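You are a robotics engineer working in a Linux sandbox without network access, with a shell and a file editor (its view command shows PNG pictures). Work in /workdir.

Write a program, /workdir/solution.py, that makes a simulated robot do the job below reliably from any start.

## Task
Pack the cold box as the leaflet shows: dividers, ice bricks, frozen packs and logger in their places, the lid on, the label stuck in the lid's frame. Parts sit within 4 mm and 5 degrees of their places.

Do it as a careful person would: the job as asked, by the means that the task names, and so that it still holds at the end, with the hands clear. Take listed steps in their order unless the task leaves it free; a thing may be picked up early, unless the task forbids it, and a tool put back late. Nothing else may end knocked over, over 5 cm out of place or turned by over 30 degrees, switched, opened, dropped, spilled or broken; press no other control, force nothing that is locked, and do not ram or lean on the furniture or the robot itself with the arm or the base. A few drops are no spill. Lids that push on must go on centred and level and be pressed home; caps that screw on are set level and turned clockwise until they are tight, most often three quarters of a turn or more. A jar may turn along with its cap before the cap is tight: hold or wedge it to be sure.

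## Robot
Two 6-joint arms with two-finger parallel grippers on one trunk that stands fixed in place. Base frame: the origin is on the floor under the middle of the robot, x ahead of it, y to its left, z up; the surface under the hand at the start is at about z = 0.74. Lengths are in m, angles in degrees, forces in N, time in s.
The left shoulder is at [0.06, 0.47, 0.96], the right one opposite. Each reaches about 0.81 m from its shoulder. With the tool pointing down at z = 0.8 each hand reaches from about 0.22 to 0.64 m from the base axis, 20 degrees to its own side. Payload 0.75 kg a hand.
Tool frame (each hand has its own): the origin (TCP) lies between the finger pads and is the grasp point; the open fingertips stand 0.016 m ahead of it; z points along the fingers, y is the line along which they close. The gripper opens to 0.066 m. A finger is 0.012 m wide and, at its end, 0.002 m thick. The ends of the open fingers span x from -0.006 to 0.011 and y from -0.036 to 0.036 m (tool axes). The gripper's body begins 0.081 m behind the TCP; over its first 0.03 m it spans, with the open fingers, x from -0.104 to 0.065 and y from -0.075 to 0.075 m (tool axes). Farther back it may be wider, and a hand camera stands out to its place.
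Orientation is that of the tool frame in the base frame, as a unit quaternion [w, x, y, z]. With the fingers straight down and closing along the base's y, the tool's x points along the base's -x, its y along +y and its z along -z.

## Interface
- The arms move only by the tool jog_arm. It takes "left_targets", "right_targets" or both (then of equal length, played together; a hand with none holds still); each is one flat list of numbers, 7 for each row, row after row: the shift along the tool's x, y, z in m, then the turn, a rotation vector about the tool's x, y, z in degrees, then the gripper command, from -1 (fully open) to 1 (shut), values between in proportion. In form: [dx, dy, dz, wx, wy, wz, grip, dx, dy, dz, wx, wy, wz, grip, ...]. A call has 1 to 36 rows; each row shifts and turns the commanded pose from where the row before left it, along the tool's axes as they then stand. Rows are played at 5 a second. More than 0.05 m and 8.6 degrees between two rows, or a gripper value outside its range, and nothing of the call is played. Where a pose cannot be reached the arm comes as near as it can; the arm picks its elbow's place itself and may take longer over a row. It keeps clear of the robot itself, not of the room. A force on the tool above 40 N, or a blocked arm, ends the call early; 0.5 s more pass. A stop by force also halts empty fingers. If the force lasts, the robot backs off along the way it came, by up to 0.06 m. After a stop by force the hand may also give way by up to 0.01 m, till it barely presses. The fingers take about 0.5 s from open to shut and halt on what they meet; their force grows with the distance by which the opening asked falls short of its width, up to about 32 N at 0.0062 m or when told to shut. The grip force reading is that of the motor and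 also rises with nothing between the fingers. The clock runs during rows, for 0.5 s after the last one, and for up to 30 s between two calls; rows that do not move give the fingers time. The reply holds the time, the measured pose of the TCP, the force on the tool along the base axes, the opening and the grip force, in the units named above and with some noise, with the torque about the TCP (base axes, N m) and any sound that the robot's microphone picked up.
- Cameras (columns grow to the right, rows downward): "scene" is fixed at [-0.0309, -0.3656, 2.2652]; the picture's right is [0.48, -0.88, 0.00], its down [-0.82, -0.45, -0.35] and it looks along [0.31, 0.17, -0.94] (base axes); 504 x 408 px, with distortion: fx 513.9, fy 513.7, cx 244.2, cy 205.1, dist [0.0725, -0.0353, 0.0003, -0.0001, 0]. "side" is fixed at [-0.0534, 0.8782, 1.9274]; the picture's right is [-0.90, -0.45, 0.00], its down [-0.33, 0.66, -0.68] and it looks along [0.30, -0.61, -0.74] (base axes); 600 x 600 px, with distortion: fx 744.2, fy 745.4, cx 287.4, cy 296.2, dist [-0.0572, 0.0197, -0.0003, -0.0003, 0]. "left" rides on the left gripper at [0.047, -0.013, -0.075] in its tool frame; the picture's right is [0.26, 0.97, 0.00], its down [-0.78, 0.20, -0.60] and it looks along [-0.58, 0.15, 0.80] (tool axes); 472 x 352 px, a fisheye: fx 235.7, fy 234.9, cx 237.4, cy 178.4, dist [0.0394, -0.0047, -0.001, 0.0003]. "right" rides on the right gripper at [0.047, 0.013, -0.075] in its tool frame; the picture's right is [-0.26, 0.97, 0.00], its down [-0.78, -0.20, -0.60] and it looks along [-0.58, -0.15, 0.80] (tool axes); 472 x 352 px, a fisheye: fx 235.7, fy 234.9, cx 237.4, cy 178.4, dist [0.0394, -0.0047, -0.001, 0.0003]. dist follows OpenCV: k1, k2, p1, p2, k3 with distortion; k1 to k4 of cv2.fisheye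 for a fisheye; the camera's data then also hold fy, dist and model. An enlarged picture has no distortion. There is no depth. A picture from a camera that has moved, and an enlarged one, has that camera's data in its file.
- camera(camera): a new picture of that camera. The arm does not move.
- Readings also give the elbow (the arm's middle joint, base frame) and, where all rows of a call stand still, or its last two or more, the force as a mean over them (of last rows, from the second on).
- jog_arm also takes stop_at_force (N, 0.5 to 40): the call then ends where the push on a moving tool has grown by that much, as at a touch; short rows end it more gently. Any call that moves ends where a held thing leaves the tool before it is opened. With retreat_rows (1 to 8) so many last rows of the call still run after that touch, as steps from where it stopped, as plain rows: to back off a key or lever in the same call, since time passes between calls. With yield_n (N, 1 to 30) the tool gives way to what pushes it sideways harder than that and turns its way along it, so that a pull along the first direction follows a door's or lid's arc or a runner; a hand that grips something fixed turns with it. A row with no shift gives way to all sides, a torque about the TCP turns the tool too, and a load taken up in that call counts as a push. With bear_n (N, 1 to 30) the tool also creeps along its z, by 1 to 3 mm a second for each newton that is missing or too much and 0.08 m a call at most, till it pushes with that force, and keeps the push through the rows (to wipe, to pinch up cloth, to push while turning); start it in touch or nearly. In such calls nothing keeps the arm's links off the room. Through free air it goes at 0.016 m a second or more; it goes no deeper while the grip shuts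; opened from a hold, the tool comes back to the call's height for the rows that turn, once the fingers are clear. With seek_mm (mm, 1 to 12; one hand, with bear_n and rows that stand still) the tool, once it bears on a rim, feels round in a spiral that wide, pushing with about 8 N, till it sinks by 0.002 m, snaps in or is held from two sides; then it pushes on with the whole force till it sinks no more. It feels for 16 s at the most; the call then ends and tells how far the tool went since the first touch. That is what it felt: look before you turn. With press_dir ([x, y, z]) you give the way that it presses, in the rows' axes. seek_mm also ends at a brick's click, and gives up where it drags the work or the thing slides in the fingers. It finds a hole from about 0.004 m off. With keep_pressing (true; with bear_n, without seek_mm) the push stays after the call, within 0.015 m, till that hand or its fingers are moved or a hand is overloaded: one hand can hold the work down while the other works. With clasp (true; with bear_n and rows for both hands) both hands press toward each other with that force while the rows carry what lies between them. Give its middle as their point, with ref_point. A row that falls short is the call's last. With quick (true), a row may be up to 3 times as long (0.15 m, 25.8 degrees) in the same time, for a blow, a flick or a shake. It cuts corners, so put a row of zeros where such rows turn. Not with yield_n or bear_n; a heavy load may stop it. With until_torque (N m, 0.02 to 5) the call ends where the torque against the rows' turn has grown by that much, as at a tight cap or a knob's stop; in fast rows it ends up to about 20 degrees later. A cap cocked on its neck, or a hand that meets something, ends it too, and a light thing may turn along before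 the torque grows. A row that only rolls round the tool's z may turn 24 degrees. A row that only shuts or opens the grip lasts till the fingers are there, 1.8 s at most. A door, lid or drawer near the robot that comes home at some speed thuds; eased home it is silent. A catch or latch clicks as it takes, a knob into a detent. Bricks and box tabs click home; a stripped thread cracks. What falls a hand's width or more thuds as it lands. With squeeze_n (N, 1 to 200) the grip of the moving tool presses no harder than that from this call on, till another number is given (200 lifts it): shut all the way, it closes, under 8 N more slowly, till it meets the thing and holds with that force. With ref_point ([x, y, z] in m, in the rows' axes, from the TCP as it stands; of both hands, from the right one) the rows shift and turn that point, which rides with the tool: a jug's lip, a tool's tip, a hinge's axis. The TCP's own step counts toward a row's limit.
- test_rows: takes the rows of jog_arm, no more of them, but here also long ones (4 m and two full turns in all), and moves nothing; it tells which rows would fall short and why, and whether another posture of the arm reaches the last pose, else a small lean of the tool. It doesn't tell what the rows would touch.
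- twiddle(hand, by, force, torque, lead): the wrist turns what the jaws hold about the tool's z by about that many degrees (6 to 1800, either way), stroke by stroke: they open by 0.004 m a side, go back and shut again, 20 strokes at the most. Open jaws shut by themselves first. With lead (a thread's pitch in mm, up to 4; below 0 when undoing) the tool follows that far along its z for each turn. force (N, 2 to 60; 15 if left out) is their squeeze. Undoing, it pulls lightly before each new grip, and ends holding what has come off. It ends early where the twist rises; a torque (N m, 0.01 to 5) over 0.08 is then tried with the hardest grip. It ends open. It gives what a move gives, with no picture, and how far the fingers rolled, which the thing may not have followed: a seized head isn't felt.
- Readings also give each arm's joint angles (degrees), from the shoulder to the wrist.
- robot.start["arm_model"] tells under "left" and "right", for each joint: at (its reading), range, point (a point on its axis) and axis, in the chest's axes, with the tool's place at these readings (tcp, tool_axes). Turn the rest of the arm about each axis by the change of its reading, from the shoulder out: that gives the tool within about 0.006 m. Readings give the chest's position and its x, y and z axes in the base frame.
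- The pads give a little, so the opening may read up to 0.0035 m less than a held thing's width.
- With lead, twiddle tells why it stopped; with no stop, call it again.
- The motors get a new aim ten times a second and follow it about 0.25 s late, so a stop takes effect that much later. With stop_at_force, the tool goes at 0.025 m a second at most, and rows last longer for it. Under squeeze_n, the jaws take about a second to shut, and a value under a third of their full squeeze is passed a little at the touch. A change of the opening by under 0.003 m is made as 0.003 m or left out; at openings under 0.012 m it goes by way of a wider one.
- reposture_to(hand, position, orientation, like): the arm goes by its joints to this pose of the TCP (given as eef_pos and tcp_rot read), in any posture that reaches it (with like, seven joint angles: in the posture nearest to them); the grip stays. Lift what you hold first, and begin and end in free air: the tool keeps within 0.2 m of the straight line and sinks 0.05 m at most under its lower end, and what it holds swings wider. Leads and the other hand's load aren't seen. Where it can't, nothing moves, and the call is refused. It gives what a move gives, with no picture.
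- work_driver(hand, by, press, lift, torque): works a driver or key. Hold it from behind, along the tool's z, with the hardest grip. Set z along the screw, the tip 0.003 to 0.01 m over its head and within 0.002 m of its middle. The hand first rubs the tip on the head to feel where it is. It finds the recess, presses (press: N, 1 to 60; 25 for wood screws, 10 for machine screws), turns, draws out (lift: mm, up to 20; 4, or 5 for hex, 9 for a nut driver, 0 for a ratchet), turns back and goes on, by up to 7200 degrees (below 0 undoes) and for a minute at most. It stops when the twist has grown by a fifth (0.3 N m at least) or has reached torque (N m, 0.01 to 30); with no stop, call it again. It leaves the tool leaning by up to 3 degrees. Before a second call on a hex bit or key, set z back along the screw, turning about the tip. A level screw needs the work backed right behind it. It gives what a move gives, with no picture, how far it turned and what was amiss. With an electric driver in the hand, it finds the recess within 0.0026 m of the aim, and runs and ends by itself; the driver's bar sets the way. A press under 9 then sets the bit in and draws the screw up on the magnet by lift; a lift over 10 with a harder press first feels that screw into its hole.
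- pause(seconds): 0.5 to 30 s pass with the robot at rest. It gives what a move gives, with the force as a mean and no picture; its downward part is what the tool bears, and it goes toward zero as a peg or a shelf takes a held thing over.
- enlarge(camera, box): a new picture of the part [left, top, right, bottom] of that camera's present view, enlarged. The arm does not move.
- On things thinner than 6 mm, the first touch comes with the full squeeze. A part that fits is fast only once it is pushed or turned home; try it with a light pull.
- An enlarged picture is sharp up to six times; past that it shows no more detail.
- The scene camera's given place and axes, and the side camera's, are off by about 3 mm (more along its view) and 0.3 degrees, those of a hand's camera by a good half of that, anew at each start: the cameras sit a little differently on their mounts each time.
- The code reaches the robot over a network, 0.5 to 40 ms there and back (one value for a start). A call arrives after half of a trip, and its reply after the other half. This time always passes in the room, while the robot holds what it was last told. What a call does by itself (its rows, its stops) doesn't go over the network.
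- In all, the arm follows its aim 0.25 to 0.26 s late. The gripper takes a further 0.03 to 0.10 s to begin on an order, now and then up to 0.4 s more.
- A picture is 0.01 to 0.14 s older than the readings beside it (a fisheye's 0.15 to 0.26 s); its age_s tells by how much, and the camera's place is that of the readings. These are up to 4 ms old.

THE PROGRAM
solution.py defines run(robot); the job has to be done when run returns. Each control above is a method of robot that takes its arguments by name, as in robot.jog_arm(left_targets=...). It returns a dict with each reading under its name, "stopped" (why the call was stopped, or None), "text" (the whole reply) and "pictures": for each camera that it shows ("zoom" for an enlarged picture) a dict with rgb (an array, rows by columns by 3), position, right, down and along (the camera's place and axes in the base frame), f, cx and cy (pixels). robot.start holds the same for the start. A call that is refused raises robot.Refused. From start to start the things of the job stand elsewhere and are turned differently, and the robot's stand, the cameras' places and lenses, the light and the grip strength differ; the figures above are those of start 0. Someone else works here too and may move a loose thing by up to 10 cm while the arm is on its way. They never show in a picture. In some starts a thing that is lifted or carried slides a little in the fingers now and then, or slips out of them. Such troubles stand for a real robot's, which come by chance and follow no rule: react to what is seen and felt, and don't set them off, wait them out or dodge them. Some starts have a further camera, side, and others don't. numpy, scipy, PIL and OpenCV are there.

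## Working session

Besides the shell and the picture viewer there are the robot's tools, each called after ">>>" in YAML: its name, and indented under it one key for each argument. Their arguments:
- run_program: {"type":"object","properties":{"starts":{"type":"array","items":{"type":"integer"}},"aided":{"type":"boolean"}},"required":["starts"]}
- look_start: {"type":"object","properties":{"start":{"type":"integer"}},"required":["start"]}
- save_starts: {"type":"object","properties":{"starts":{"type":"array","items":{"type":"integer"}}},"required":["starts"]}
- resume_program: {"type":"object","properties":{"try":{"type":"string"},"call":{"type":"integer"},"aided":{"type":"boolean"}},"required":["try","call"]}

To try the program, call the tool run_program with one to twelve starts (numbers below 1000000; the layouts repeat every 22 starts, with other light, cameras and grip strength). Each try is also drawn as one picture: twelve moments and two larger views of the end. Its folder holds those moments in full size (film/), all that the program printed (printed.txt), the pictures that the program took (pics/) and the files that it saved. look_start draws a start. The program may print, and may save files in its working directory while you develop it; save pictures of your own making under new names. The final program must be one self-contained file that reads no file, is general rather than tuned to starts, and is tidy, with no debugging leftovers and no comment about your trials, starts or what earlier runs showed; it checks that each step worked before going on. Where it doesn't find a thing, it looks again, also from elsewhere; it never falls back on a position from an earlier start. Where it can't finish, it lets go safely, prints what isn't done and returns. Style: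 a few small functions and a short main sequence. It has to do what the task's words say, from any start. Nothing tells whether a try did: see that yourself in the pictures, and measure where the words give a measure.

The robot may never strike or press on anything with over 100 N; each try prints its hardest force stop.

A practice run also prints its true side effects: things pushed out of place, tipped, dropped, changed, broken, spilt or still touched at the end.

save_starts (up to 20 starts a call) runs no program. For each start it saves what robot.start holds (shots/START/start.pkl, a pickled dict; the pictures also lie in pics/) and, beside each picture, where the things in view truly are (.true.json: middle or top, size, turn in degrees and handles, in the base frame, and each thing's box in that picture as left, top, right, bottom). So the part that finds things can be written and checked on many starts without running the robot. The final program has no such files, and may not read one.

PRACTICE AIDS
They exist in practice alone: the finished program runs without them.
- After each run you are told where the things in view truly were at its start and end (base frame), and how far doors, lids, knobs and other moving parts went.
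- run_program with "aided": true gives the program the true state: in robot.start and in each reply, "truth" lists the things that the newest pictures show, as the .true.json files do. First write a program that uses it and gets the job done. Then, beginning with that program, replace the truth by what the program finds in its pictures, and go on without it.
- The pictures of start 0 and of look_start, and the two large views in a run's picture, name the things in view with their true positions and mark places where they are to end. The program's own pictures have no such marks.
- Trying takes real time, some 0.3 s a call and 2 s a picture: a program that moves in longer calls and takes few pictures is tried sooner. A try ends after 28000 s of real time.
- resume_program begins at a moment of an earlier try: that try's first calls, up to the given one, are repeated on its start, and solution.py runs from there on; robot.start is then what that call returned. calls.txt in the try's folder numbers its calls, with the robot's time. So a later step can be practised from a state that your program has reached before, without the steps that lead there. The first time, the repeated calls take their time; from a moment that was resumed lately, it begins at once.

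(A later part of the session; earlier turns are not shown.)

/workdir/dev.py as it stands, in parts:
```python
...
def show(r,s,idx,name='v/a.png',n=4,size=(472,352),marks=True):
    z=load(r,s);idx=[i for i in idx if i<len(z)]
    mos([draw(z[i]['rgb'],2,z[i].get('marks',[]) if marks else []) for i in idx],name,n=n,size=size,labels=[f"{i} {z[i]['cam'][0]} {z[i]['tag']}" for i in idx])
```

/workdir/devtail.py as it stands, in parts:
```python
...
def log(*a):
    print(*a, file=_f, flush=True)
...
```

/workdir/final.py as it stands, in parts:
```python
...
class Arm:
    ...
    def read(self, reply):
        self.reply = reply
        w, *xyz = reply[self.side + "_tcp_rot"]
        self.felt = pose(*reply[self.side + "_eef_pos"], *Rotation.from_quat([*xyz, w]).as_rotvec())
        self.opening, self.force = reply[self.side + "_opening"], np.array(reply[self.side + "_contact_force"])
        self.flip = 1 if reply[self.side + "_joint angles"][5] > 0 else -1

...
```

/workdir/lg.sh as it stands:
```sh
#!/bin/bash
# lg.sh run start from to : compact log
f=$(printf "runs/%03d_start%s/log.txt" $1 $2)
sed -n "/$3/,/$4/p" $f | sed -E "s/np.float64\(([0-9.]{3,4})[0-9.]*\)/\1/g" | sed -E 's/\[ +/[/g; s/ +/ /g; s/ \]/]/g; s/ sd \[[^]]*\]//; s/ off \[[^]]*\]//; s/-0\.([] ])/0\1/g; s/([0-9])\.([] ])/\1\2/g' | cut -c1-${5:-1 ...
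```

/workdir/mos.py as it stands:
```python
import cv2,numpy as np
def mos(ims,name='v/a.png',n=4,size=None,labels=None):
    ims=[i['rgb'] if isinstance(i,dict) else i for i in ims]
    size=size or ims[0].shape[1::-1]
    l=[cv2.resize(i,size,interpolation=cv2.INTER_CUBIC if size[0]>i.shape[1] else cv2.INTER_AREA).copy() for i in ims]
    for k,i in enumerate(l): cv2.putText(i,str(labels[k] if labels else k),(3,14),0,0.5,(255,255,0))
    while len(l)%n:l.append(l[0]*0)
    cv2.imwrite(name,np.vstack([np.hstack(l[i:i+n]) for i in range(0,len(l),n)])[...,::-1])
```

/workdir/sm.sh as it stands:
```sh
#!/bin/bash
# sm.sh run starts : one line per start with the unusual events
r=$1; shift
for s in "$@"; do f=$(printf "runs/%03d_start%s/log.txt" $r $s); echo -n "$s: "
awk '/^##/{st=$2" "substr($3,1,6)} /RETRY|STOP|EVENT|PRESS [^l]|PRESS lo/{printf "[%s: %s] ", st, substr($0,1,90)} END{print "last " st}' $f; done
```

```bash
cd /workdir && ./sm.sh 36 60 63 64 70 66 62 57 49 50 51 52 53; ./lg.sh 36 53 "## logger" "survey" 150 | head -50
```

```text
60: [lid fetch: EVENT drag] [lid fetch: EVENT drag] [lid fetch: EVENT drag] [lid fetch: EVENT drag] [lid fetch: EVENT drag] [lid fetch: EVENT drag] last label 
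63: [brick 0.124: RETRY] [label : RETRY label] last label 
64: [lid fetch: EVENT drag] [lid fetch: EVENT drag] [lid fetch: EVENT drag] [lid fetch: EVENT drag] [label : RETRY label] last label 
70: [lid fetch: EVENT drag] [label : RETRY label] last label 
66: [divider 0.071: RETRY] [divider 0.071: RETRY] [brick -0.088: RETRY] [brick -0.088: RETRY] [brick -0.088: RETRY] [lid 0: EVENT right hand out of reach, approached as far as the arm can: row 4 (row 4: the arm is ] [lid 0: STOP right None [-260.213    0.203   38.948   -0.639    1.119   -4.986] [36.7, 63.6, 0.0, ] [lid 0: EVENT the right arm was stopped] [lid fetch: EVENT drag] [lid fetch: EVENT drag] [lid fetch: EVENT drag] [lid fetch: EVENT drag] [lid fetch: EVENT drag] [lid fetch: EVENT drag] [label : RETRY label] last label 
62: [pack -0.056: RETRY] [pack -0.056: EVENT wider look] last label 
57: [divider 0.109: EVENT wider look] [pack -0.056: EVENT stopped in row 5 (left hand): the held thing left the tool; the commanded pose is no] [pack -0.056: STOP left stopped in row 5 (left hand): the held thing left the tool; the commanded pose i] [pack -0.056: EVENT the pack slipped out] [pack -0.056: PRESS pack] [label : RETRY label] last label 
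49: [brick 0.124: EVENT wider look] [pack -0.056: RETRY] [label : RETRY label] last label 
50: [pack -0.056: EVENT wider look] [label : RETRY label] last label 
51: [lid fetch: EVENT drag] [label : RETRY label] last label 
52: [lid fetch: EVENT drag] [label : RETRY label] [label : EVENT the label does not lie in the lid's frame] [label : EVENT the label does not lie in the lid's frame] [label : EVENT the label does not lie in the lid's frame] [label : EVENT the label does not lie in the lid's frame] [label : EVENT the label does not lie in the lid's frame] last label 
53: [brick 0.124: RETRY] [logger -0.119: EVENT stopped in row 6 (right hand): the held thing left the tool; the commanded pose is n] [logger -0.119: STOP right stopped in row 6 (right hand): the held thing left the tool; the commanded pose] [logger -0.119: EVENT the logger slipped out] [logger -0.119: EVENT not seen logger] [logger -0.119: EVENT not seen logger] [logger -0.119: EVENT not seen logger] [logger -0.119: EVENT no logger is to be seen] [logger -0.119: EVENT not seen logger] [logger -0.119: EVENT not seen logger] [logger -0.119: EVENT not seen logger] [logger -0.119: EVENT no logger is to be seen] [logger -0.119: EVENT not seen logger] [logger -0.119: EVENT not seen logger] [logger -0.119: EVENT not seen logger] [logger -0.119: EVENT no logger is to be seen] [logger -0.119: EVENT not seen logger] [logger -0.119: EVENT not seen logger] [logger -0.119: EVENT not seen logger] [logger -0.119: EVENT no logger is to be seen] last logger -0.119
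## logger -0.119
 plan -0.075 right 0 [25 0 -0.075 0 0 0.049]
 mv l 777.0 [0.404 0.255 1.077] miss [-2.4 0.8 1.7 -0.7 0 -0.1] F [-9 0.2 -3] 0.0661
 see l 0.76 None box [405.6 -15.6 -0.3] bo0.76/566 li0.79/317 di0.52/43 br0.95/38 br0.95/42 pa0.70/46 pa0.59/38 pa0.78/58 pa0.88/63 la1.00/79 # 121
 loc l [-1.6 -0.6 -0.2 0.4 0.3 0]
 mv r 784.7 [0.537 -0.303 0.887] miss [1.3 -1.4 -1.1 0.6 0.3 -0.3] F [-2.1 -1.2 2] 0.0658
 see r 0.69 [-0.1 -0.7 -0.1 0.6 0 0.3] box [405.6 -15.6 -0.3] li0.59/71 lo0.69/41 la1.00/96 # 122
 loc r [1 1.1 0.5 0.5 -0.2 0.4]
 TRUE [0.544, -0.303, 0.782] -92.0 0 [0.74, 0.825] est-true [2.2 3.3 0.4] rot [0.6 0 -1.9]
 mv r 786.4 [0.536 -0.301 0.857] miss [0.7 1.8 0.8 0.6 0.2 0.1] F [2.6 0.6 4.3] 0.0399
 mv r 787.9 [0.537 -0.302 0.825] miss [1.5 0.5 -1 0.1 0.1 0] F [1.1 -1.2 3.5] 0.0399
 grip r 0.0171 32.6
 in hand [-1.655 0 1.309 0 0.274 0]
EVENT stopped in row 6 (right hand): the held thing left the tool; the commanded pose is now the measured one
STOP right stopped in row 6 (right hand): the held thing left the tool; the commanded pose is now the measured one [2.861 2.624 17.641 0.4 -0.941 0.31
EVENT the logger slipped out # 123 # 124
 T {'name': 'cold box lid', 'centre': [0.651, -0.015, 0.765], 'size': [0.318, 0.2, 0.05], 'yaw': -90.0, 'tilt': 0, 'foot_top_z': [0.74, 0.79]}
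 T {'name': 'shipping label', 'centre': [0.554, -0.413, 0.815], 'size': [0.076, 0.114, 0.0], 'yaw': -125.0, 'tilt': 0, 'foot_top_z': [0.814, 0.816]}
 grip l 0.0661 0.1
 mv l 793.8 [0.401 0.254 1.099] miss [-2.9 -0.6 0.5 -0.4 0.2 -0.6] F [0.6 -0.3 -5.4] 0.0661
 grip r 0.0059 0.0
 mv r 796.9 [0.536 -0.303 0.965] miss [-1.3 -1.2 -4.9 -0.1 0.5 -0.3] F [-0.1 -0.6 -6.5] 0.0059
 mv l 802.6 [0.15 0.169 1.03] miss [0 -0.9 -0.2 0.3 -1.2 0.5] F [1.9 6.6 -2.6] 0.0661
 mv r 807.4 [0.151 -0.173 1.028] miss [1.3 -2.9 -2 -0.5 -1.3 -0.2] F [1.8 -8.2 -2.7] 0.0059
## logger -0.119
survey logger [454 -293.8 825 0 0 -1.9] [0.394] [26]
## logger -0.119
survey logger [459.1 -303 825 0 0 -2.2] [0.273] [18]
## logger -0.119
survey logger [454.4 -293.8 825 0 0 -1.6] [0.409] [27]
## logger -0.119
survey logger [459.1 -303 825 0 0 -2.1] [0.288] [19]
```

```bash
cd /workdir && ./lg.sh 36 52 "## label" "EVENT" 190 | grep -v "^ loc" | head -90; cat dev.py
```

```text
## label # 133
 mv r 893.4 [0.49 -0.398 1.052] miss [-0.5 -1.3 -1.6 1 0.5 -0.1] F [5.9 0.1 3.1] 0.0205
 repost [0.59 -1.868 -4.031 0.097 1.019 -0.149] [13.7, -4.4, 0.0, 103.5, -11.2, -47.9, -73.1] [19.3, -3.4, 0.0, 141.2, 21.8, -49.9, -106.1] None
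 mv r 897.3 [0.524 -0.417 1.031] miss [-1.9 -0.7 -8.6 -0.2 1.3 0] F [-7.9 0.9 0.7] 0.0205
 mv r 900.5 [0.487 -0.413 0.859] miss [-1.7 -1 -4.1 -0.2 0.6 -0.2] F [-5.8 -0.7 4.2] 0.0205
 see r 0.98 [-2.6 -1.4 0.3 0.1 -0.4 0.1] box [407.3 -16.4 -0.2] bo0.94/16 la0.98/107 li0.94/15 # 134
 TRUE [0.586, -0.419, 0.815] -96.0 0 [0.814, 0.816] est-true [-1.4 0.1 0.3] rot [0.1 -0.4 -5.7]
 mv r 901.8 [0.499 -0.411 0.832] miss [1.1 3.5 1 0 0.1 0.4] F [-4.6 -0.4 6.4] 0.0205
 see r 0.98 [-0.6 -0.3 0.1 -0.1 -0.3 -0.1] box [407.4 -16.4 -0.2] bo1.00/9 la0.98/113 # 135
 TRUE [0.586, -0.419, 0.815] -96.0 0 [0.814, 0.816] est-true [-2.1 -0.2 0.4] rot [0 -0.7 -5.8]
 mv r 904.1 [0.523 -0.416 0.823] miss [0.8 0.9 -1.6 -0.1 -0.1 0.1] F [-8 0.6 4.7] 0.0205
 grip r 0.0 30.3
 mv r 908.6 [0.523 -0.42 0.877] miss [0.8 -3.1 -0.4 0 0 -0.5] F [4.3 -0.8 3.6] 0.0
 mv r 910.9 [0.526 -0.419 1.035] miss [0.4 -3 -4.9 -0.2 0.4 -0.2] F [0.2 0.5 -6.8] 0.0
 mv r 916.2 [0.367 -0.018 0.993] miss [-1.5 -0.7 -3.1 -1.1 -0.6 0.4] F [-3.6 -8.1 0.4] 0.0
 see l 0.98 None box [407.6 -16.7 -0.2] bo0.98/49 li0.86/396 # 136
 see r 0.89 None box [407.2 -17 -0.2] li0.98/172 # 137
 mv r 919.1 [0.357 -0.02 0.97] miss [2.4 -2.2 -3.7 -1.1 -0.7 -0.2] F [3.2 7.5 -2] 0.0 # 138
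 sight [0.7 -3.7 -0.6] [75.6 15] 0.79 [([0.41, -0.016, 0.92], -90.0, 0, 0.895), ([0.415, -0.02, 0.948], -91.0, 26, 0.925)]
 mv r 920.6 [0.353 -0.017 0.966] miss [1.3 -1.5 -1.5 -0.1 0.1 -0.2] F [-0.2 -4.8 -2.2] 0.0 # 139
 sight [-1.2 0.1 -0.4] [75.6 16.3] 0.91 [([0.41, -0.016, 0.92], -90.0, 0, 0.895), ([0.412, -0.016, 0.945], -90.0, 22, 0.925)]
 mv r 921.9 [0.352 -0.017 0.959] miss [1.3 -1 -1.9 -0.1 -0.1 -0.2] F [0.5 1.4 4.6] 0.0 # 140
 sight [0 0.2 0] [75.5 17.5] 0.91 [([0.41, -0.016, 0.92], -90.0, 0, 0.895), ([0.412, -0.016, 0.942], -90.0, 18, 0.925)]
 mv r 923.4 [0.349 -0.015 0.952] miss [-1 1.2 1.1 0.2 -0.3 0.2] F [-1.8 -5.4 1.5] 0.0 # 141
 sight [-1.5 3.2 0] [75.5 18.5] 0.89 [([0.41, -0.016, 0.92], -90.0, 0, 0.895), ([0.41, -0.013, 0.938], -90.0, 13, 0.925)]
RETRY label
 mv l 929.5 [0.476 0.047 0.952] miss [-5.8 4 -7.1 0.7 0.7 -0.1] F [-6.7 6.1 -0.1] 0.0
 mv l 931.8 [0.482 0.043 0.944] miss [-0.3 -0.1 14.6 -0.9 -0.8 0.2] F [-1.9 -0.4 7.8] 0.0
 mv r 938.7 [0.368 -0.016 0.993] miss [-0.3 0.6 -2.5 -0.2 -0.2 -0.2] F [1.7 0.3 4.1] 0.0
 mv l 942.5 [0.404 0.254 1.076] miss [-3.7 0.7 1 -0.7 -0.2 -0.3] F [10.7 -2.8 1.1] 0.0659
 see l 0.98 None box [407.1 -16.7 -0.2] bo0.98/41 li0.53/256 # 142
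 mv r 945.1 [0.356 -0.018 0.971] miss [1 -0.8 -3.4 -0.6 -0.2 0.1] F [1.6 7.5 -1.8] 0.0 # 143
 sight [5.4 -6.9 -1.1] [76.6 16.2] 0.68 [([0.406, -0.01, 0.924], -89.0, 2, 0.895), ([0.415, -0.016, 0.95], -90.0, 23, 0.929)]
 mv r 946.6 [0.35 -0.015 0.968] miss [-0.2 -0.5 0.4 0.1 0.3 -0.4] F [-1.2 -2.9 1.4] 0.0 # 144
 sight [0.7 -3.8 -0.9] [76.1 17] 0.76 [([0.406, -0.01, 0.924], -89.0, 2, 0.895), ([0.41, -0.014, 0.948], -90.0, 21, 0.929)]
 mv r 948.0 [0.348 -0.012 0.961] miss [-0.4 0.5 0.5 0.1 0.3 0] F [-0.8 1.9 4.3] 0.0 # 145
 sight [0.5 0 0] [76 18] 0.88 [([0.406, -0.01, 0.924], -89.0, 2, 0.895), ([0.409, -0.01, 0.945], -89.0, 16, 0.929)]
 mv r 949.7 [0.346 -0.011 0.953] miss [-2.1 1.6 1.5 0.2 0 0.1] F [-0.9 -0.9 1.7] 0.0 # 146
 sight [-0.5 1.7 0] [75.5 19] 0.87 [([0.407, -0.01, 0.924], -89.0, 2, 0.895), ([0.407, -0.009, 0.94], -89.0, 10, 0.929)]
 mv l 956.6 [0.457 -0.013 0.954] miss [3.2 0.6 -4.9 0.6 0 0.4] F [-3.2 2.8 1.4] 0.0
 mv l 959.1 [0.457 -0.013 0.944] miss [3 0.4 15.1 -0.8 -1.1 0.3] F [9.1 -7.3 7.3] 0.0
 mv l 960.9 [0.437 -0.014 0.956] miss [1.9 -0.9 -3.4 0.1 -0.3 -0.2] F [13 -13.3 3.2] 0.0
 mv l 963.4 [0.436 -0.015 0.944] miss [1.4 -1.3 15.1 -1.2 -1 0] F [8.3 -6.3 9.5] 0.0
 grip r 0.004 0.0
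 mv r 968.5 [0.316 -0.017 0.949] miss [1.7 -0.1 -2.3 -0.4 0.2 0.1] F [2.9 10.6 -4.2] 0.004
 mv r 970.6 [0.261 -0.118 1.029] miss [-0.1 -0.4 1.1 0.1 -0.1 0] F [1.4 8 -3.3] 0.004
 mv l 972.3 [0.415 -0.012 0.955] miss [-0.6 1.1 -3.6 0.5 0 -0.3] F [1.6 -2.2 -2.9] 0.0
 mv l 974.9 [0.417 -0.015 0.944] miss [1.2 -1.5 14.9 -1.1 -0.8 0.2] F [4.6 -3.1 13.2] 0.0
 mv l 976.6 [0.399 -0.014 0.96] miss [1 -0.9 0.7 0.1 -0.3 -0.1] F [9.6 -9.3 0] 0.0
 mv l 979.4 [0.4 -0.015 0.944] miss [1.4 -1.8 15 -1.3 -0.8 0.2] F [3.1 -2.4 12.7] 0.0
 mv l 981.1 [0.38 -0.012 0.96] miss [0.8 1 1.1 0 -0.3 0.1] F [7 -7.8 0.7] 0.0
 mv l 984.0 [0.382 -0.014 0.944] miss [2.4 -0.8 14.9 -1.3 -0.7 0.4] F [4.1 -1.6 13.9] 0.0
 mv l 985.8 [0.361 -0.014 0.96] miss [0.5 -0.7 0.7 0 -0.1 0] F [5.7 -7.1 0.6] 0.0
 mv l 988.5 [0.361 -0.015 0.944] miss [1.3 -1.7 15 -1.2 -0.7 0.4] F [2.1 -1.5 14.1] 0.0
 mv l 992.8 [0.406 0.255 1.076] miss [-2.3 1.5 1.1 -0.9 0.3 -0.2] F [7.8 -2.4 2.1] 0.0655
 see l 0.98 None box [407 -17 -0.2] bo0.98/44 li0.89/433 # 147
 sight [-2.6 5.3 1.4] [19.3 75.5] 0.76 [([0.409, -0.017, 0.92], -90.0, 0, 0.895), ([0.407, -0.012, 0.926], -88.0, 0, 0.925)]
EVENT the label does not lie in the lid's frame
## label
 mv l 1022.6 [0.407 0.254 1.075] miss [-0.3 0.9 -0.4 -0.4 0.1 0] F [-7.6 0 -2.5] 0.0655
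 see l 0.96 None box [407 -17.2 -0.2] bo0.96/43 li0.91/439 # 151
 mv r 1028.8 [0.406 -0.287 1.068] miss [-0.5 -0.1 -6.7 0.3 1.4 0.3] F [-9.1 0.5 -2] 0.0659
 see r 0.98 None box [406.9 -17.4 -0.2] bo0.98/51 li0.78/360 # 152
 sight [-2.6 5.3 1.4] [19.3 75.5] 0.74 [([0.409, -0.017, 0.92], -90.0, 0, 0.895), ([0.407, -0.012, 0.926], -88.0, 0, 0.925)]
 mv l 1035.8 [0.419 -0.012 0.949] miss [3 1.9 -9.7 0.9 0.4 0.4] F [7.3 -6.3 -1.1] 0.0
 mv l 1037.9 [0.419 -0.014 0.944] miss [2.9 -0.2 14.5 -1.1 -0.9 0.1] F [9 -7.5 7.4] 0.0
 mv l 1039.7 [0.397 -0.015 0.959] miss [-0.9 -1.3 0.1 0.1 0.1 -0.5] F [3.5 -4.6 -1.3] 0.0
 mv l 1042.4 [0.398 -0.016 0.944] miss [0.3 -2.4 14.5 -1.1 -0.6 0.1] F [2.9 -3.5 12.9] 0.0
 mv l 1044.1 [0.378 -0.014 0.958] miss [-1.1 -0.3 -1 0.3 0 -0.1] F [6.1 -7 -0.6] 0.0
 mv l 1046.9 [0.38 -0.016 0.944] miss [0.9 -2.1 14.7 -0.8 -0.6 0] F [0 1.5 13] 0.0
 mv l 1048.6 [0.361 -0.015 0.961] miss [1 -0.8 1.9 -0.1 -0.3 -0.1] F [7 -9.5 2] 0.0
 mv l 1051.5 [0.361 -0.014 0.944] miss [0.6 -0.5 14.5 -1.1 -0.8 0.1] F [-1.1 0.8 11.4] 0.0
 mv l 1055.9 [0.406 0.252 1.076] miss [-2.1 -0.1 0.7 -1.1 0.2 -0.4] F [9.6 -2.9 1.6] 0.0655
 see l 1.0 None box [406.8 -17.7 -0.1] bo1.00/41 li0.89/426 # 154
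 sight [-2.6 5.2 1.4] [19.3 75.5] 0.74 [([0.409, -0.017, 0.92], -90.0, 0, 0.895), ([0.406, -0.012, 0.926], -88.0, 0, 0.925)]
EVENT the label does not lie in the lid's frame
## label
 mv l 1078.7 [0.406 0.252 1.074] miss [-1 -0.2 -0.6 -0.4 0.6 -0.2] F [-8 0.4 -1.9] 0.0655
 see l 0.98 None box [406.8 -17.7 -0.1] bo0.98/42 li0.91/436 # 158
 mv r 1085.0 [0.404 -0.288 1.072] miss [-2.3 -0.4 -3.2 0.4 0.8 0.1] F [-8.7 0.9 -2.9] 0.0659
 see r 0.96 None box [406.6 -17.9 -0.1] bo0.96/50 li0.79/366 # 159
 sight [-2.6 5.3 1.4] [19.3 75.4] 0.74 [([0.409, -0.017, 0.92], -90.0, 0, 0.895), ([0.406, -0.012, 0.926], -88.0, 0, 0.925)]
 mv l 1092.0 [0.417 -0.012 0.948] miss [1.6 2 -11.5 1.1 0.7 0.2] F [4.2 -4.4 -2.8] 0.0
 mv l 1094.1 [0.419 -0.015 0.944] miss [3.3 -0.9 14.8 -1 -0.9 0.2] F [8.3 -7.5 8.2] 0.0
 mv l 1095.8 [0.397 -0.016 0.96] miss [-0.4 -1.2 0.5 0 -0.3 -0.4] F [-0.4 0.1 -2.9] 0.0
 mv l 1098.5 [0.398 -0.016 0.944] miss [0.8 -2 14.8 -1 -0.7 0.1] F [3.1 -2.6 12.4] 0.0
 mv l 1100.3 [0.379 -0.015 0.961] miss [0.3 -0.4 2.3 0.1 -0.2 0] F [4.7 -5 -1.2] 0.0
 mv l 1103.2 [0.38 -0.016 0.944] miss [1.3 -1.6 14.6 -0.9 -0.7 0.2] F [1.4 -0.7 13.1] 0.0
 mv l 1105.0 [0.36 -0.016 0.962] miss [0.2 -1.4 2.7 -0.1 -0.3 -0.2] F [5.8 -7.5 1.1] 0.0
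 mv l 1107.9 [0.36 -0.016 0.944] miss [0.3 -1.4 14.7 -1.4 -0.9 0.2] F [2.1 -0.1 13] 0.0
import glob,pickle,json,time,sys,os
from mos import mos
for f in sorted(glob.glob('/workdir/src/*.py')): exec(compile(open(f).read(),f,'exec'))
np.set_printoptions(precision=3,suppress=True,linewidth=220)
U=np.array([MM]*3+[DEG]*3)
def draw(v,k=2,marks=None):
    im=cv2.resize(v.data['rgb'] if hasattr(v,'log') else v,None,fx=k,fy=k,interpolation=cv2.INTER_CUBIC).copy()
    for px,f in (marks if marks is not None else getattr(v,'marks',[])[-1:]):
        for p,g in zip(px,f): cv2.circle(im,tuple(np.round(((np.clip(p,-99,9999)+0.5)*k-0.5)*16).astype(int).tolist()),14,(0,255,0) if g else (255,0,0),-1,cv2.LINE_AA,4)
    return im
def log(*a): print(*a)
def folder(r,s=None): return sorted(glob.glob(f'/workdir/runs/{r:03d}_*' if s is None else f'/workdir/runs/{r:03d}_start{s}'))[0]
def load(r,s=None):
    z=pickle.load(open(folder(r,s)+'/log.pkl','rb'))
    for p in z:
        if 'png' in p: p['rgb']=cv2.imdecode(p.pop('png'),1)
    return z
def startof(r): return int(sorted(glob.glob(f'/workdir/runs/{r:03d}_*'))[0].split('start')[1].split('_')[0])
def true0(s,n): return [t for t in json.load(open(f'/workdir/shots/{s%22}/pics/000_scene.true.json'))['things'] if n in t['name']]
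class Fake:
    def __init__(s,n): s.start=pickle.load(open(f'/workdir/shots/{n}/start.pkl','rb'))
def note(*a,**k): pass
def show(r,s,idx,name='v/a.png',n=4,size=(472,352),marks=True):
    z=load(r,s);idx=[i for i in idx if i<len(z)]
    mos([draw(z[i]['rgb'],2,z[i].get('marks',[]) if marks else []) for i in idx],name,n=n,size=size,labels=[f"{i} {z[i]['cam'][0]} {z[i]['tag']}" for i in idx])
```

```bash
cd /workdir && ls runs | wc -l; for f in runs/*/log.txt; do awk -v f=$f '/^##/{st=$2" "$3; n++} /STOP.*left the tool/{print f, st, substr($0,1,40)} ' $f; done; echo; for f in runs/*/log.txt; do grep -c "^ grip" $f; done | awk '$1>20' | wc -l; python - <<'E'
exec(open('dev.py').read())
show(36,53,[122,123,124,126],n=2,size=(700,560),marks=False)
E
```

```text
99
runs/025_start6/log.txt pack 0.052 STOP left stopped in row 5 (left hand): 
runs/026_start26/log.txt pack -0.016 STOP left stopped in row 6 (left hand): 
runs/026_start36/log.txt pack -0.054 STOP left stopped in row 7 (left hand): 
runs/029_start22/log.txt pack -0.054 STOP left stopped in row 6 (left hand): 
runs/029_start35/log.txt pack 0.052 STOP left stopped in row 6 (left hand): 
runs/029_start35/log.txt pack 0.09 STOP left stopped in row 6 (left hand): 
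runs/029_start40/log.txt pack -0.016 STOP left stopped in row 5 (left hand): 
runs/033_start38/log.txt lid 0 STOP right stopped in row 11 (right hand
runs/036_start53/log.txt logger -0.119 STOP right stopped in row 6 (right hand)
runs/036_start57/log.txt pack -0.056 STOP left stopped in row 5 (left hand): 

50
```

View /workdir/v/a.png

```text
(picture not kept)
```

```bash
cd /workdir && for s in 60 63 64 70 66 62 57 49 50 51 52; do echo "== $s"; grep -E "sight|RETRY label" runs/036_start$s/log.txt | head -12 | sed -E 's/ +/ /g; s/\[ /[/g; s/ \]/]/g' | awk '/RETRY/{printf " R "; next} {match($0,/\[[^]]*\]/); printf "%s ", substr($0,RSTART,RLENGTH)} END{print ""}'; done; for d in runs/029_*; do echo "== $d"; grep -E "sight|RETRY label" $d/log.txt | head -12 | sed -E 's/ +/ /g; s/\[ /[/g; s/ \]/]/g' | awk '/RETRY/{printf " R "; next} {match($0,/\[[^]]*\]/); printf "%s ", substr($0,RSTART,RLENGTH)} END{print ""}'; done
```

```text
== 60
[-2.3 -2. -0.8] [-2. 2.7 0.] [-0. -1.8 0.] [2.2 0.2 0.6] [3. 0.5 0.] 
== 63
[-0.2 -4.1 -0.5] [-1. -0.8 0.] [0. 0.7 0.] [-1.3 2.6 0.5]  R [-2.5 -2.5 0.] [-1.5 2. 0.] [-0.5 0.7 0.] [0.9 2.1 0.5] [2.3 -0. 0.8] 
== 64
[4. 1.5 0.] [-3.2 0.8 0.5] [-2.4 1. 0.6]  R [-1. 0.5 0.] [-1. -0.3 0.] [0.5 0. 0.] [-0. 0.5 0.] [-0. -0. 0.] 
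== 70
[0.1 -3.9 -1.7] [-1.7 -0.2 -0.4] [-1.7 0.4 -0.5] [-2.5 3.2 0.]  R [-1.7 -0.2 -0.4] [1. -0.8 0.] [0.5 -1.5 0.] [0. -0.8 0.] [0.5 -0.1 -0.8] 
== 66
[3.3 0.2 -0.5] [-1.5 -1. 0.] [-2. -0.3 0.]  R [-3.5 -1. -0.6] [-2.5 0.8 0.] [0. 1.2 0.] [-0. -0.8 0.7] [-0.1 -1.2 0.6] 
== 62
[-1.5 -1.5 -1.7] [-1. 0. 0.] [0.5 -0.8 0.] [1.4 -0.7 -0.7] [1.8 -1.1 -0.5] 
== 57
[1.4 -4.9 -0.5] [-3.5 2. 0.] [-3.5 2.5 0.]  R [-0. -0.8 0.] [-0.5 -0.8 0.] [1.5 -0. 0.] [0.5 2. 0.] [0.5 1.5 0.] 
== 49
[4.6 -6.3 -4.6] [-2.4 0.9 -1.1] [-3. 1.2 0.]  R [-1.1 -0.7 -0.7] [0. -0.8 0.] [0.5 -1.3 0.] [0. -0.3 0.] [0. 0.5 0.] 
== 50
[-1.7 1.6 -0.4] [-1. 3. 0.] [-0.5 1. 0.] [-1.7 2.6 0.8]  R [-2.5 0.3 0.] [1. 0.8 0.] [-0.1 -1. 0.6] [-0.5 0.5 0.] [0.5 0.7 0.] 
== 51
[3.6 -6.9 -4.3] [-1.6 -1.3 -1.2] [-2.3 0. -0.7]  R [-3.2 -2.8 -0.8] [-0.2 -2.5 -0.6] [0. -0.5 0.] [0.5 1.1 0.6] [1. 1.7 0.] 
== 52
[0.7 -3.7 -0.6] [-1.2 0.1 -0.4] [0. 0.2 0.] [-1.5 3.2 0.]  R [5.4 -6.9 -1.1] [0.7 -3.8 -0.9] [0.5 0. 0.] [-0.5 1.7 0.] [-2.6 5.3 1.4] [-2.6 5.3 1.4] [-2.6 5.2 1.4] 
== runs/029_start22
[3.8 -4.3 -1.4] [2. -2.5 0.] [0.5 -0.8 0.] [0. 0.7 0.] [0.4 1. -0.6] 
== runs/029_start23
[-1.3 -2.8 -0.6] [0.2 -1.9 -0.5] [1. 0.5 0.] [-0.3 0.1 0.5] [-0. 0.5 0.] 
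== runs/029_start25
[0.1 -1.2 -0.7] [-3. -0.3 0.] [-3.5 2. 0.]  R [-3. -0.3 0.] [-2. 0.7 0.] [-0.5 0.5 0.] [2.5 0.7 0.] [3.1 -1.9 0.7] 
== runs/029_start28
[-3.9 0.6 -0.7] [-2.5 1.5 0.] [-1. 1.5 0.] [0.7 2.6 0.5]  R [0.5 -1.3 0.] [-1. -0.3 0.] [0. 0. 0.] [-0.5 -0.3 0.] [-0. -0.8 0.] 
== runs/029_start31
[1.1 -6.9 -5.4] [1.7 -1.9 -0.5] [0.3 -1.3 -0.6] [-0. -0.8 0.] [0.5 -2.4 -0.7] 
== runs/029_start33
[2. -0.5 0.] [-4.5 2.5 0.] [-3. 1.2 0.]  R [-2.5 1. 0.] [-0.5 -0.5 0.] [1. 1. 0.] [0. 0.5 0.] [0.5 -0.3 0.] 
== runs/029_start35
[1. -4.4 -0.8] [-1.5 -1. 0.] [-2. 1. 0.]  R [-1. 1.5 0.] [-0.5 1.7 0.4] [-1. 1. 0.] [-1.2 3.1 0.5]  R [0.5 -3.8 0.] [0.7 0.3 -0.4] [1. -1.5 0.] 
== runs/029_start38

== runs/029_start40
[1.6 -6.9 -4.9] [-6.2 2.1 -0.5] [-2.5 1. -0.7]  R [-1.7 -2.8 -0.5] [-1. 1. 0.] [0. 0.5 0.] [0.5 1.7 0.] [1. -0.3 0.] 
== runs/029_start41

== runs/029_start42

== runs/029_start48
[0.1 -4. -2.1] [-2.2 1.3 -0.4] [-1.7 -0.9 -0.4] [0.5 -0.8 0.] [1. -1. 0.] 
```

```bash
cd /workdir && cat > lb.py <<'E'
import re,glob,sys,numpy as np
np.set_printoptions(precision=1,suppress=True,linewidth=200)
num=lambda s:np.array(s.split(),float)
rows=[]
for r in sys.argv[1:]:
  for f in sorted(glob.glob(f'runs/{int(r):03d}_*/log.txt')):
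    t=open(f).read()
    if '## label' not in t: continue
    L=t[t.index('## label'):].split('\n'); aim=np.zeros(3); gain=.7; st=0; att=0; mv=None
    print(f)
    for l in L:
        m=re.match(r' mv (.) \S+ \[(.*?)\] miss \[(.*?)\] F \[(.*?)\]',l)
        if m: mv=m
        if 'RETRY' in l: st=0; att+=1
        m=re.match(r'  sight \[(.*?)\]',l)
        if m:
            s=num(m[1])
            if mv[1]=='l': print('   final',s); break
            st+=1; miss=num(mv[3])
            off=s-aim-np.array([miss[0],miss[1]+1.7*miss[5],miss[5]])
            print('  ',att,st,'sight',s,'miss',miss,'off',off,'F',num(mv[4]))
            rows.append((len(rows),att,st,*s,*miss,*off))
            aim=aim-gain*s; gain=.35 if max(np.hypot(*s[:2]),abs(s[2]))<8 else .7
R=np.array(rows)
for a in (0,1):
  for st in range(1,5):
    k=(R[:,2]==st)&((R[:,1]>0)==a); print(a,st,k.sum(),'miss',R[k,6:12].mean(0),R[k,6:12].std(0),'off',R[k,12:].mean(0),end=' ')
    if st>1: d=R[k,12:]-R[np.where(k)[0]-1,12:]; print('d off',d.mean(0),d.std(0),end=' '); d=R[k,6:9]-R[np.where(k)[0]-1,6:9]; print('d miss',d.mean(0),d.std(0))
    else: print()
E
python lb.py 36 | cut -c1-150 | head -75;  python lb.py 26 29 36 | tail -8
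```

```text
runs/036_start49/log.txt
   0 1 sight [ 4.6 -6.3 -4.6] miss [ 2.6 -2.2 -5.8 -0.7 -0.4 -0.3] off [ 2.  -3.6 -4.3] F [ 3.5  9.3 -5.4]
   0 2 sight [-2.4  0.9 -1.1] miss [-0.2  0.3 -1.9 -0.4 -0.4 -0. ] off [ 1.  -3.8 -4.3] F [ 2.3 11.7 -4. ]
   0 3 sight [-3.   1.2  0. ] miss [-1.   1.1  0.5 -0.1 -0.2  0.2] off [ 0.4 -4.3 -3.8] F [ 1.1  8.5 -1.2]
   1 1 sight [-1.1 -0.7 -0.7] miss [ 1.3 -0.8  0.6  0.  -0.1 -0.2] off [-1.1 -3.2 -4.1] F [2.1 2.2 1.6]
   1 2 sight [ 0.  -0.8  0. ] miss [ 1.3 -0.1  0.8 -0.1 -0.2 -0.3] off [-0.4 -4.1 -3.5] F [1.4 0.8 4.2]
   1 3 sight [ 0.5 -1.3  0. ] miss [ 0.7 -0.6 -0.4  0.  -0.2 -0.1] off [ 0.7 -4.7 -3.7] F [0.6 2.3 3.8]
   1 4 sight [ 0.  -0.3  0. ] miss [-0.8 -0.5 -0.6  0.  -0.  -0.1] off [ 1.9 -4.3 -3.7] F [-3.7 -8.7  1.2]
   final [0.  0.5 0. ]
runs/036_start50/log.txt
   0 1 sight [-1.7  1.6 -0.4] miss [ 1.6 -2.2 -4.5 -0.9 -0.5 -0.4] off [-3.3  4.5  0. ] F [ 1.2  3.2 -1.4]
   0 2 sight [-1.  3.  0.] miss [ 0.8  0.6 -3.7 -0.6 -0.2 -0.1] off [-3.   3.7 -0.2] F [ 3.8 12.8 -3.6]
   0 3 sight [-0.5  1.   0. ] miss [ 0.9  0.2 -2.2 -0.2 -0.3 -0.2] off [-2.9  3.3 -0.1] F [ 3.1 12.8 -3.1]
   0 4 sight [-1.7  2.6  0.8] miss [-1.5  2.1 -0.7  0.1 -0.2  0.4] off [-1.9  2.3  0.1] F [ 1.4  6.9 -2.4]
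   1 1 sight [-2.5  0.3  0. ] miss [ 1.3 -0.7  0.7  0.  -0.1 -0.3] off [-6.1  4.9  0.3] F [2.6 6.4 1.2]
   1 2 sight [1.  0.8 0. ] miss [ 1.7  0.3 -1.3 -0.3 -0.2  0.1] off [-3.9  3.9 -0.1] F [0.8 0.8 3.5]
   1 3 sight [-0.1 -1.   0.6] miss [ 0.3 -0.2 -0.9 -0.3  0.   0.2] off [-3.2  2.7  0.4] F [ 2.5 10.1 -1.7]
   1 4 sight [-0.5  0.5  0. ] miss [-1.4  1.1  0.3  0.1 -0.2  0.1] off [-2.   2.7  0.1] F [ -2.9 -11.    1.8]
   final [0.5 0.7 0. ]
runs/036_start51/log.txt
   0 1 sight [ 3.6 -6.9 -4.3] miss [ 2.7 -0.4 -4.1 -0.8 -0.3 -0.1] off [ 0.9 -6.3 -4.2] F [ 3.1  8.  -3.6]
   0 2 sight [-1.6 -1.3 -1.2] miss [ 0.1 -0.6 -2.3 -0.4 -0.2  0. ] off [ 0.8 -5.5 -4.2] F [ 2.5 10.7 -3.1]
   0 3 sight [-2.3  0.  -0.7] miss [-0.9  0.2  0.2 -0.1 -0.2  0. ] off [ 0.6 -5.5 -4.1] F [1.1 5.5 0.3]
   1 1 sight [-3.2 -2.8 -0.8] miss [ 0.2 -0.1  1.4  0.2 -0.3  0. ] off [-2.2 -8.  -4.5] F [1.3 1.8 1.6]
   1 2 sight [-0.2 -2.5 -0.6] miss [ 0.3 -0.6  0.2 -0.2 -0.2 -0.3] off [-0.5 -7.7 -4.3] F [-1.2 -0.1  2.8]
   1 3 sight [ 0.  -0.5  0. ] miss [-0.2 -0.2 -1.  -0.3 -0.   0.2] off [ 0.2 -7.8 -4.4] F [0.6 0.3 2.8]
   1 4 sight [0.5 1.1 0.6] miss [-0.7  0.4  0.7  0.  -0.2  0.4] off [ 1.2 -7.3 -4. ] F [-2.4 -5.   2.9]
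   final [1.  1.7 0. ]
runs/036_start52/log.txt
   0 1 sight [ 0.7 -3.7 -0.6] miss [ 2.4 -2.2 -3.7 -1.1 -0.7 -0.2] off [-1.7 -1.2 -0.4] F [ 3.2  7.5 -2. ]
   0 2 sight [-1.2  0.1 -0.4] miss [ 1.3 -1.5 -1.5 -0.1  0.1 -0.2] off [-2.  -0.6 -0.6] F [-0.2 -4.8 -2.2]
   0 3 sight [0.  0.2 0. ] miss [ 1.3 -1.  -1.9 -0.1 -0.1 -0.2] off [-1.2 -1.  -0.4] F [0.5 1.4 4.6]
   0 4 sight [-1.5  3.2  0. ] miss [-1.   1.2  1.1  0.2 -0.3  0.2] off [-0.4 -0.8 -0.8] F [-1.8 -5.4  1.5]
   1 1 sight [ 5.4 -6.9 -1.1] miss [ 1.  -0.8 -3.4 -0.6 -0.2  0.1] off [ 3.9 -7.6 -1.8] F [ 1.6  7.5 -1.8]
   1 2 sight [ 0.7 -3.8 -0.9] miss [-0.2 -0.5  0.4  0.1  0.3 -0.4] off [ 2.3 -6.4 -1.4] F [-1.2 -2.9  1.4]
   1 3 sight [0.5 0.  0. ] miss [-0.4  0.5  0.5  0.1  0.3 -0. ] off [ 2.8 -6.9 -1.6] F [-0.8  1.9  4.3]
   1 4 sight [-0.5  1.7  0. ] miss [-2.1  1.6  1.5  0.2 -0.   0.1] off [ 3.7 -6.5 -1.7] F [-0.9 -0.9  1.7]
   final [-2.6  5.3  1.4]
runs/036_start57/log.txt
   0 1 sight [ 1.4 -4.9 -0.5] miss [ 2.5 -2.3 -6.7 -1.1 -0.4 -0.2] off [-1.1 -2.3 -0.3] F [ 2.5  9.1 -4.2]
   0 2 sight [-3.5  2.   0. ] miss [ 0.6 -0.3 -1.  -0.3 -0.5  0.2] off [-3.1 -1.5 -0.6] F [ 1.  -2.  -4.6]
   0 3 sight [-3.5  2.5  0. ] miss [-0.8  0.9  1.9  0.2 -0.2 -0. ] off [-2.9 -1.1 -0.3] F [-1.3 -0.7  1.9]
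   1 1 sight [-0.  -0.8  0. ] miss [ 0.9 -0.5 -2.4 -0.3 -0.   0.1] off [-2.4 -2.3 -0.4] F [ 2.4  8.8 -1.4]
   1 2 sight [-0.5 -0.8  0. ] miss [ 1.  -0.5  1.3  0.  -0.2 -0.1] off [-3.  -2.3 -0.2] F [-1.6 -6.1  2.1]
   1 3 sight [ 1.5 -0.   0. ] miss [ 0.8 -0.4 -2.6 -0.1  0.3 -0.1] off [-0.9 -1.8 -0.2] F [0.5 0.9 1.1]
   1 4 sight [0.5 2.  0. ] miss [-0.8  0.9 -0.1 -0.1 -0.1  0.2] off [ 0.2 -1.7 -0.6] F [ 0.4 -0.4  1.3]
   final [0.5 1.5 0. ]
runs/036_start60/log.txt
   0 1 sight [-2.3 -2.  -0.8] miss [ 1.1 -1.8 -2.1 -0.6 -0.4 -0.3] off [-3.4  0.3 -0.5] F [-0.8 -4.3  0.3]
   0 2 sight [-2.   2.7  0. ] miss [ 0.1  0.8  1.5  0.3 -0.6 -0. ] off [-3.7  0.5 -0.6] F [0.5 1.9 2.1]
   0 3 sight [-0.  -1.8  0. ] miss [-0.5 -1.5 -4.3 -0.7  0.   0. ] off [-1.8 -0.8 -0.6] F [-1.5 -3.4  2.7]
   0 4 sight [2.2 0.2 0.6] miss [ 0.6  0.2 -1.7  0.1 -0.1  0.3] off [-0.7 -1.6 -0.3] F [-4.6 -9.4  2. ]
   final [3.  0.5 0. ]
runs/036_start62/log.txt
   0 1 sight [-1.5 -1.5 -1.7] miss [ 1.6  0.8  0.9  0.1 -0.8  0.1] off [-3.1 -2.5 -1.8] F [2.8 3.8 1.5]
   0 2 sight [-1.  0.  0.] miss [-1.7  1.1 -2.2 -0.4 -0.2  0.3] off [-0.3 -2.7 -1.5] F [ 1.9  7.5 -1.1]
   0 3 sight [ 0.5 -0.8  0. ] miss [-0.6  0.6 -1.   0.  -0.1  0.1] off [-0.3 -2.6 -1.3] F [0.  1.8 3. ]
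   0 4 sight [ 1.4 -0.7 -0.7] miss [-0.7  0.  -1.3 -0.4 -0.4  0.2] off [ 0.9 -2.4 -2.1] F [-1.7 -5.2  2.9]
   final [ 1.8 -1.1 -0.5]
runs/036_start63/log.txt
   0 1 sight [-0.2 -4.1 -0.5] miss [ 0.9 -1.3 -6.2 -1.  -0.2 -0.2] off [-1.1 -2.5 -0.3] F [ 2.6 11.2 -3.9]
   0 2 sight [-1.  -0.8  0. ] miss [ 1.2 -1.4 -1.3 -0.3 -0.2 -0.1] off [-2.3 -2.1 -0.2] F [ 0.2 -1.1 -3.2]
   0 3 sight [0.  0.7 0. ] miss [ 1.4 -0.7 -2.3  0.  -0.1 -0.2] off [-1.9 -1.4 -0.1] F [ -1.5 -10.4   1.2]
   0 4 sight [-1.3  2.6  0.5] miss [-0.7  0.9  0.7 -0.1 -0.2  0.2] off [-1.1 -1.5 -0. ] F [-0.1 -2.2  0.8]
   1 1 sight [-2.5 -2.5  0. ] miss [-1.1 -2.1 -3.5 -0.4  0.1  0. ] off [-2.3 -2.4 -0.2] F [-0.5 -3.4 -1.5]
   1 2 sight [-1.5  2.   0. ] miss [ 0.2  0.7  1.6  0.  -0.2  0.1] off [-3.5 -1.7 -0.3] F [-1.9 -9.7  1.4]
   1 3 sight [-0.5  0.7  0. ] miss [-0.3  0.2  0.6 -0.  -0.  -0.1] off [-2.5 -1.5 -0.1] F [0.1 1.  3.1]
   1 4 sight [0.9 2.1 0.5] miss [-1.1  1.4  0.6  0.2 -0.1  0.1] off [-0.5 -1.4  0.2] F [-0.3  2.   2.3]
   final [ 2.3 -0.   0.8]
runs/036_start64/log.txt
   0 1 sight [4.  1.5 0. ] miss [ 2.6 -0.4 -6.8 -1.1 -0.3 -0.1] off [1.4 2.1 0.1] F [ 3.3 12.7 -2.7]
   0 2 sight [-3.2  0.8  0.5] miss [-0.3 -0.7 -2.1 -0.2 -0.1  0. ] off [-0.1  2.5  0.5] F [ 3.  15.6 -3.5]
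   0 3 sight [-2.4  1.   0.6] miss [-1.1  0.7 -1.1 -0.3 -0.1  0.2] off [0.4 1.3 0.6] F [ -3.2 -13.    2. ]
   1 1 sight [-1.   0.5  0. ] miss [ 0.7 -0.2 -2.6 -0.2 -0.1 -0.1] off [-0.9  2.5  0.5] F [ 3.4 12.1 -2. ]
   1 2 sight [-1.  -0.3  0. ] miss [ 0.8 -0.3  0.8  0.  -0.1 -0.2] off [-1.3  2.2  0.6] F [ 2.7 10.8 -1.5]
0 1 29 miss [ 2.1 -1.4 -4.2 -0.7 -0.4 -0.2] [0.9 0.8 2.4 0.3 0.2 0.1] off [-1.4 -1.2 -1.3] 
0 2 29 miss [ 0.3 -0.4 -2.1 -0.4 -0.3 -0. ] [1.1 0.9 1.7 0.2 0.2 0.2] off [-1.6 -1.3 -1.2] d off [-0.2 -0.1  0.1] [1.3 0.5 0.3] d miss [-1.8  1.   2.1] [1.2 1.3 2.8]
0 3 29 miss [ 0.1 -0.1 -0.4 -0.1 -0.2 -0. ] [0.9 0.8 1.6 0.2 0.1 0.1] off [-1.6 -1.3 -1.2] d off [ 0.  -0.1  0.1] [0.9 0.5 0.2] d miss [-0.2  0.2  1.7] [0.8 0.9 2.6]
0 4 17 miss [-0.7  0.6 -0.2 -0.1 -0.2  0.2] [0.8 0.7 1.3 0.2 0.2 0.2] off [-0.2 -2.  -1.3] d off [ 1.1 -0.4 -0.1] [0.4 0.5 0.3] d miss [-1.2  1.1  0.8] [1.2 0.8 2.1]
1 1 18 miss [ 0.6 -0.7 -1.2 -0.2 -0.1 -0.1] [0.6 0.5 1.9 0.2 0.2 0.1] off [-3.1 -1.  -1. ] 
1 2 18 miss [ 0.5  0.  -0.  -0.  -0.  -0.1] [0.6 0.5 1.1 0.1 0.2 0.2] off [-2.6 -1.1 -1. ] d off [ 0.5 -0.   0. ] [1.2 0.6 0.3] d miss [-0.1  0.8  1.2] [0.5 0.9 2.4]
1 3 18 miss [ 0.3 -0.  -0.1  0.  -0.  -0. ] [0.4 0.7 1.  0.2 0.2 0.1] off [-1.9 -1.2 -1. ] d off [ 0.7 -0.2  0. ] [0.7 0.5 0.2] d miss [-0.2 -0.  -0.1] [0.5 0.7 1.7]
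1 4 18 miss [-1.1  0.7  0.4  0.  -0.1  0.1] [0.6 0.7 1.1 0.1 0.1 0.2] off [-0.5 -1.3 -1. ] d off [ 1.4 -0.1  0. ] [0.4 0.3 0.3] d miss [-1.4  0.7  0.5] [0.8 0.8 1.4]
```

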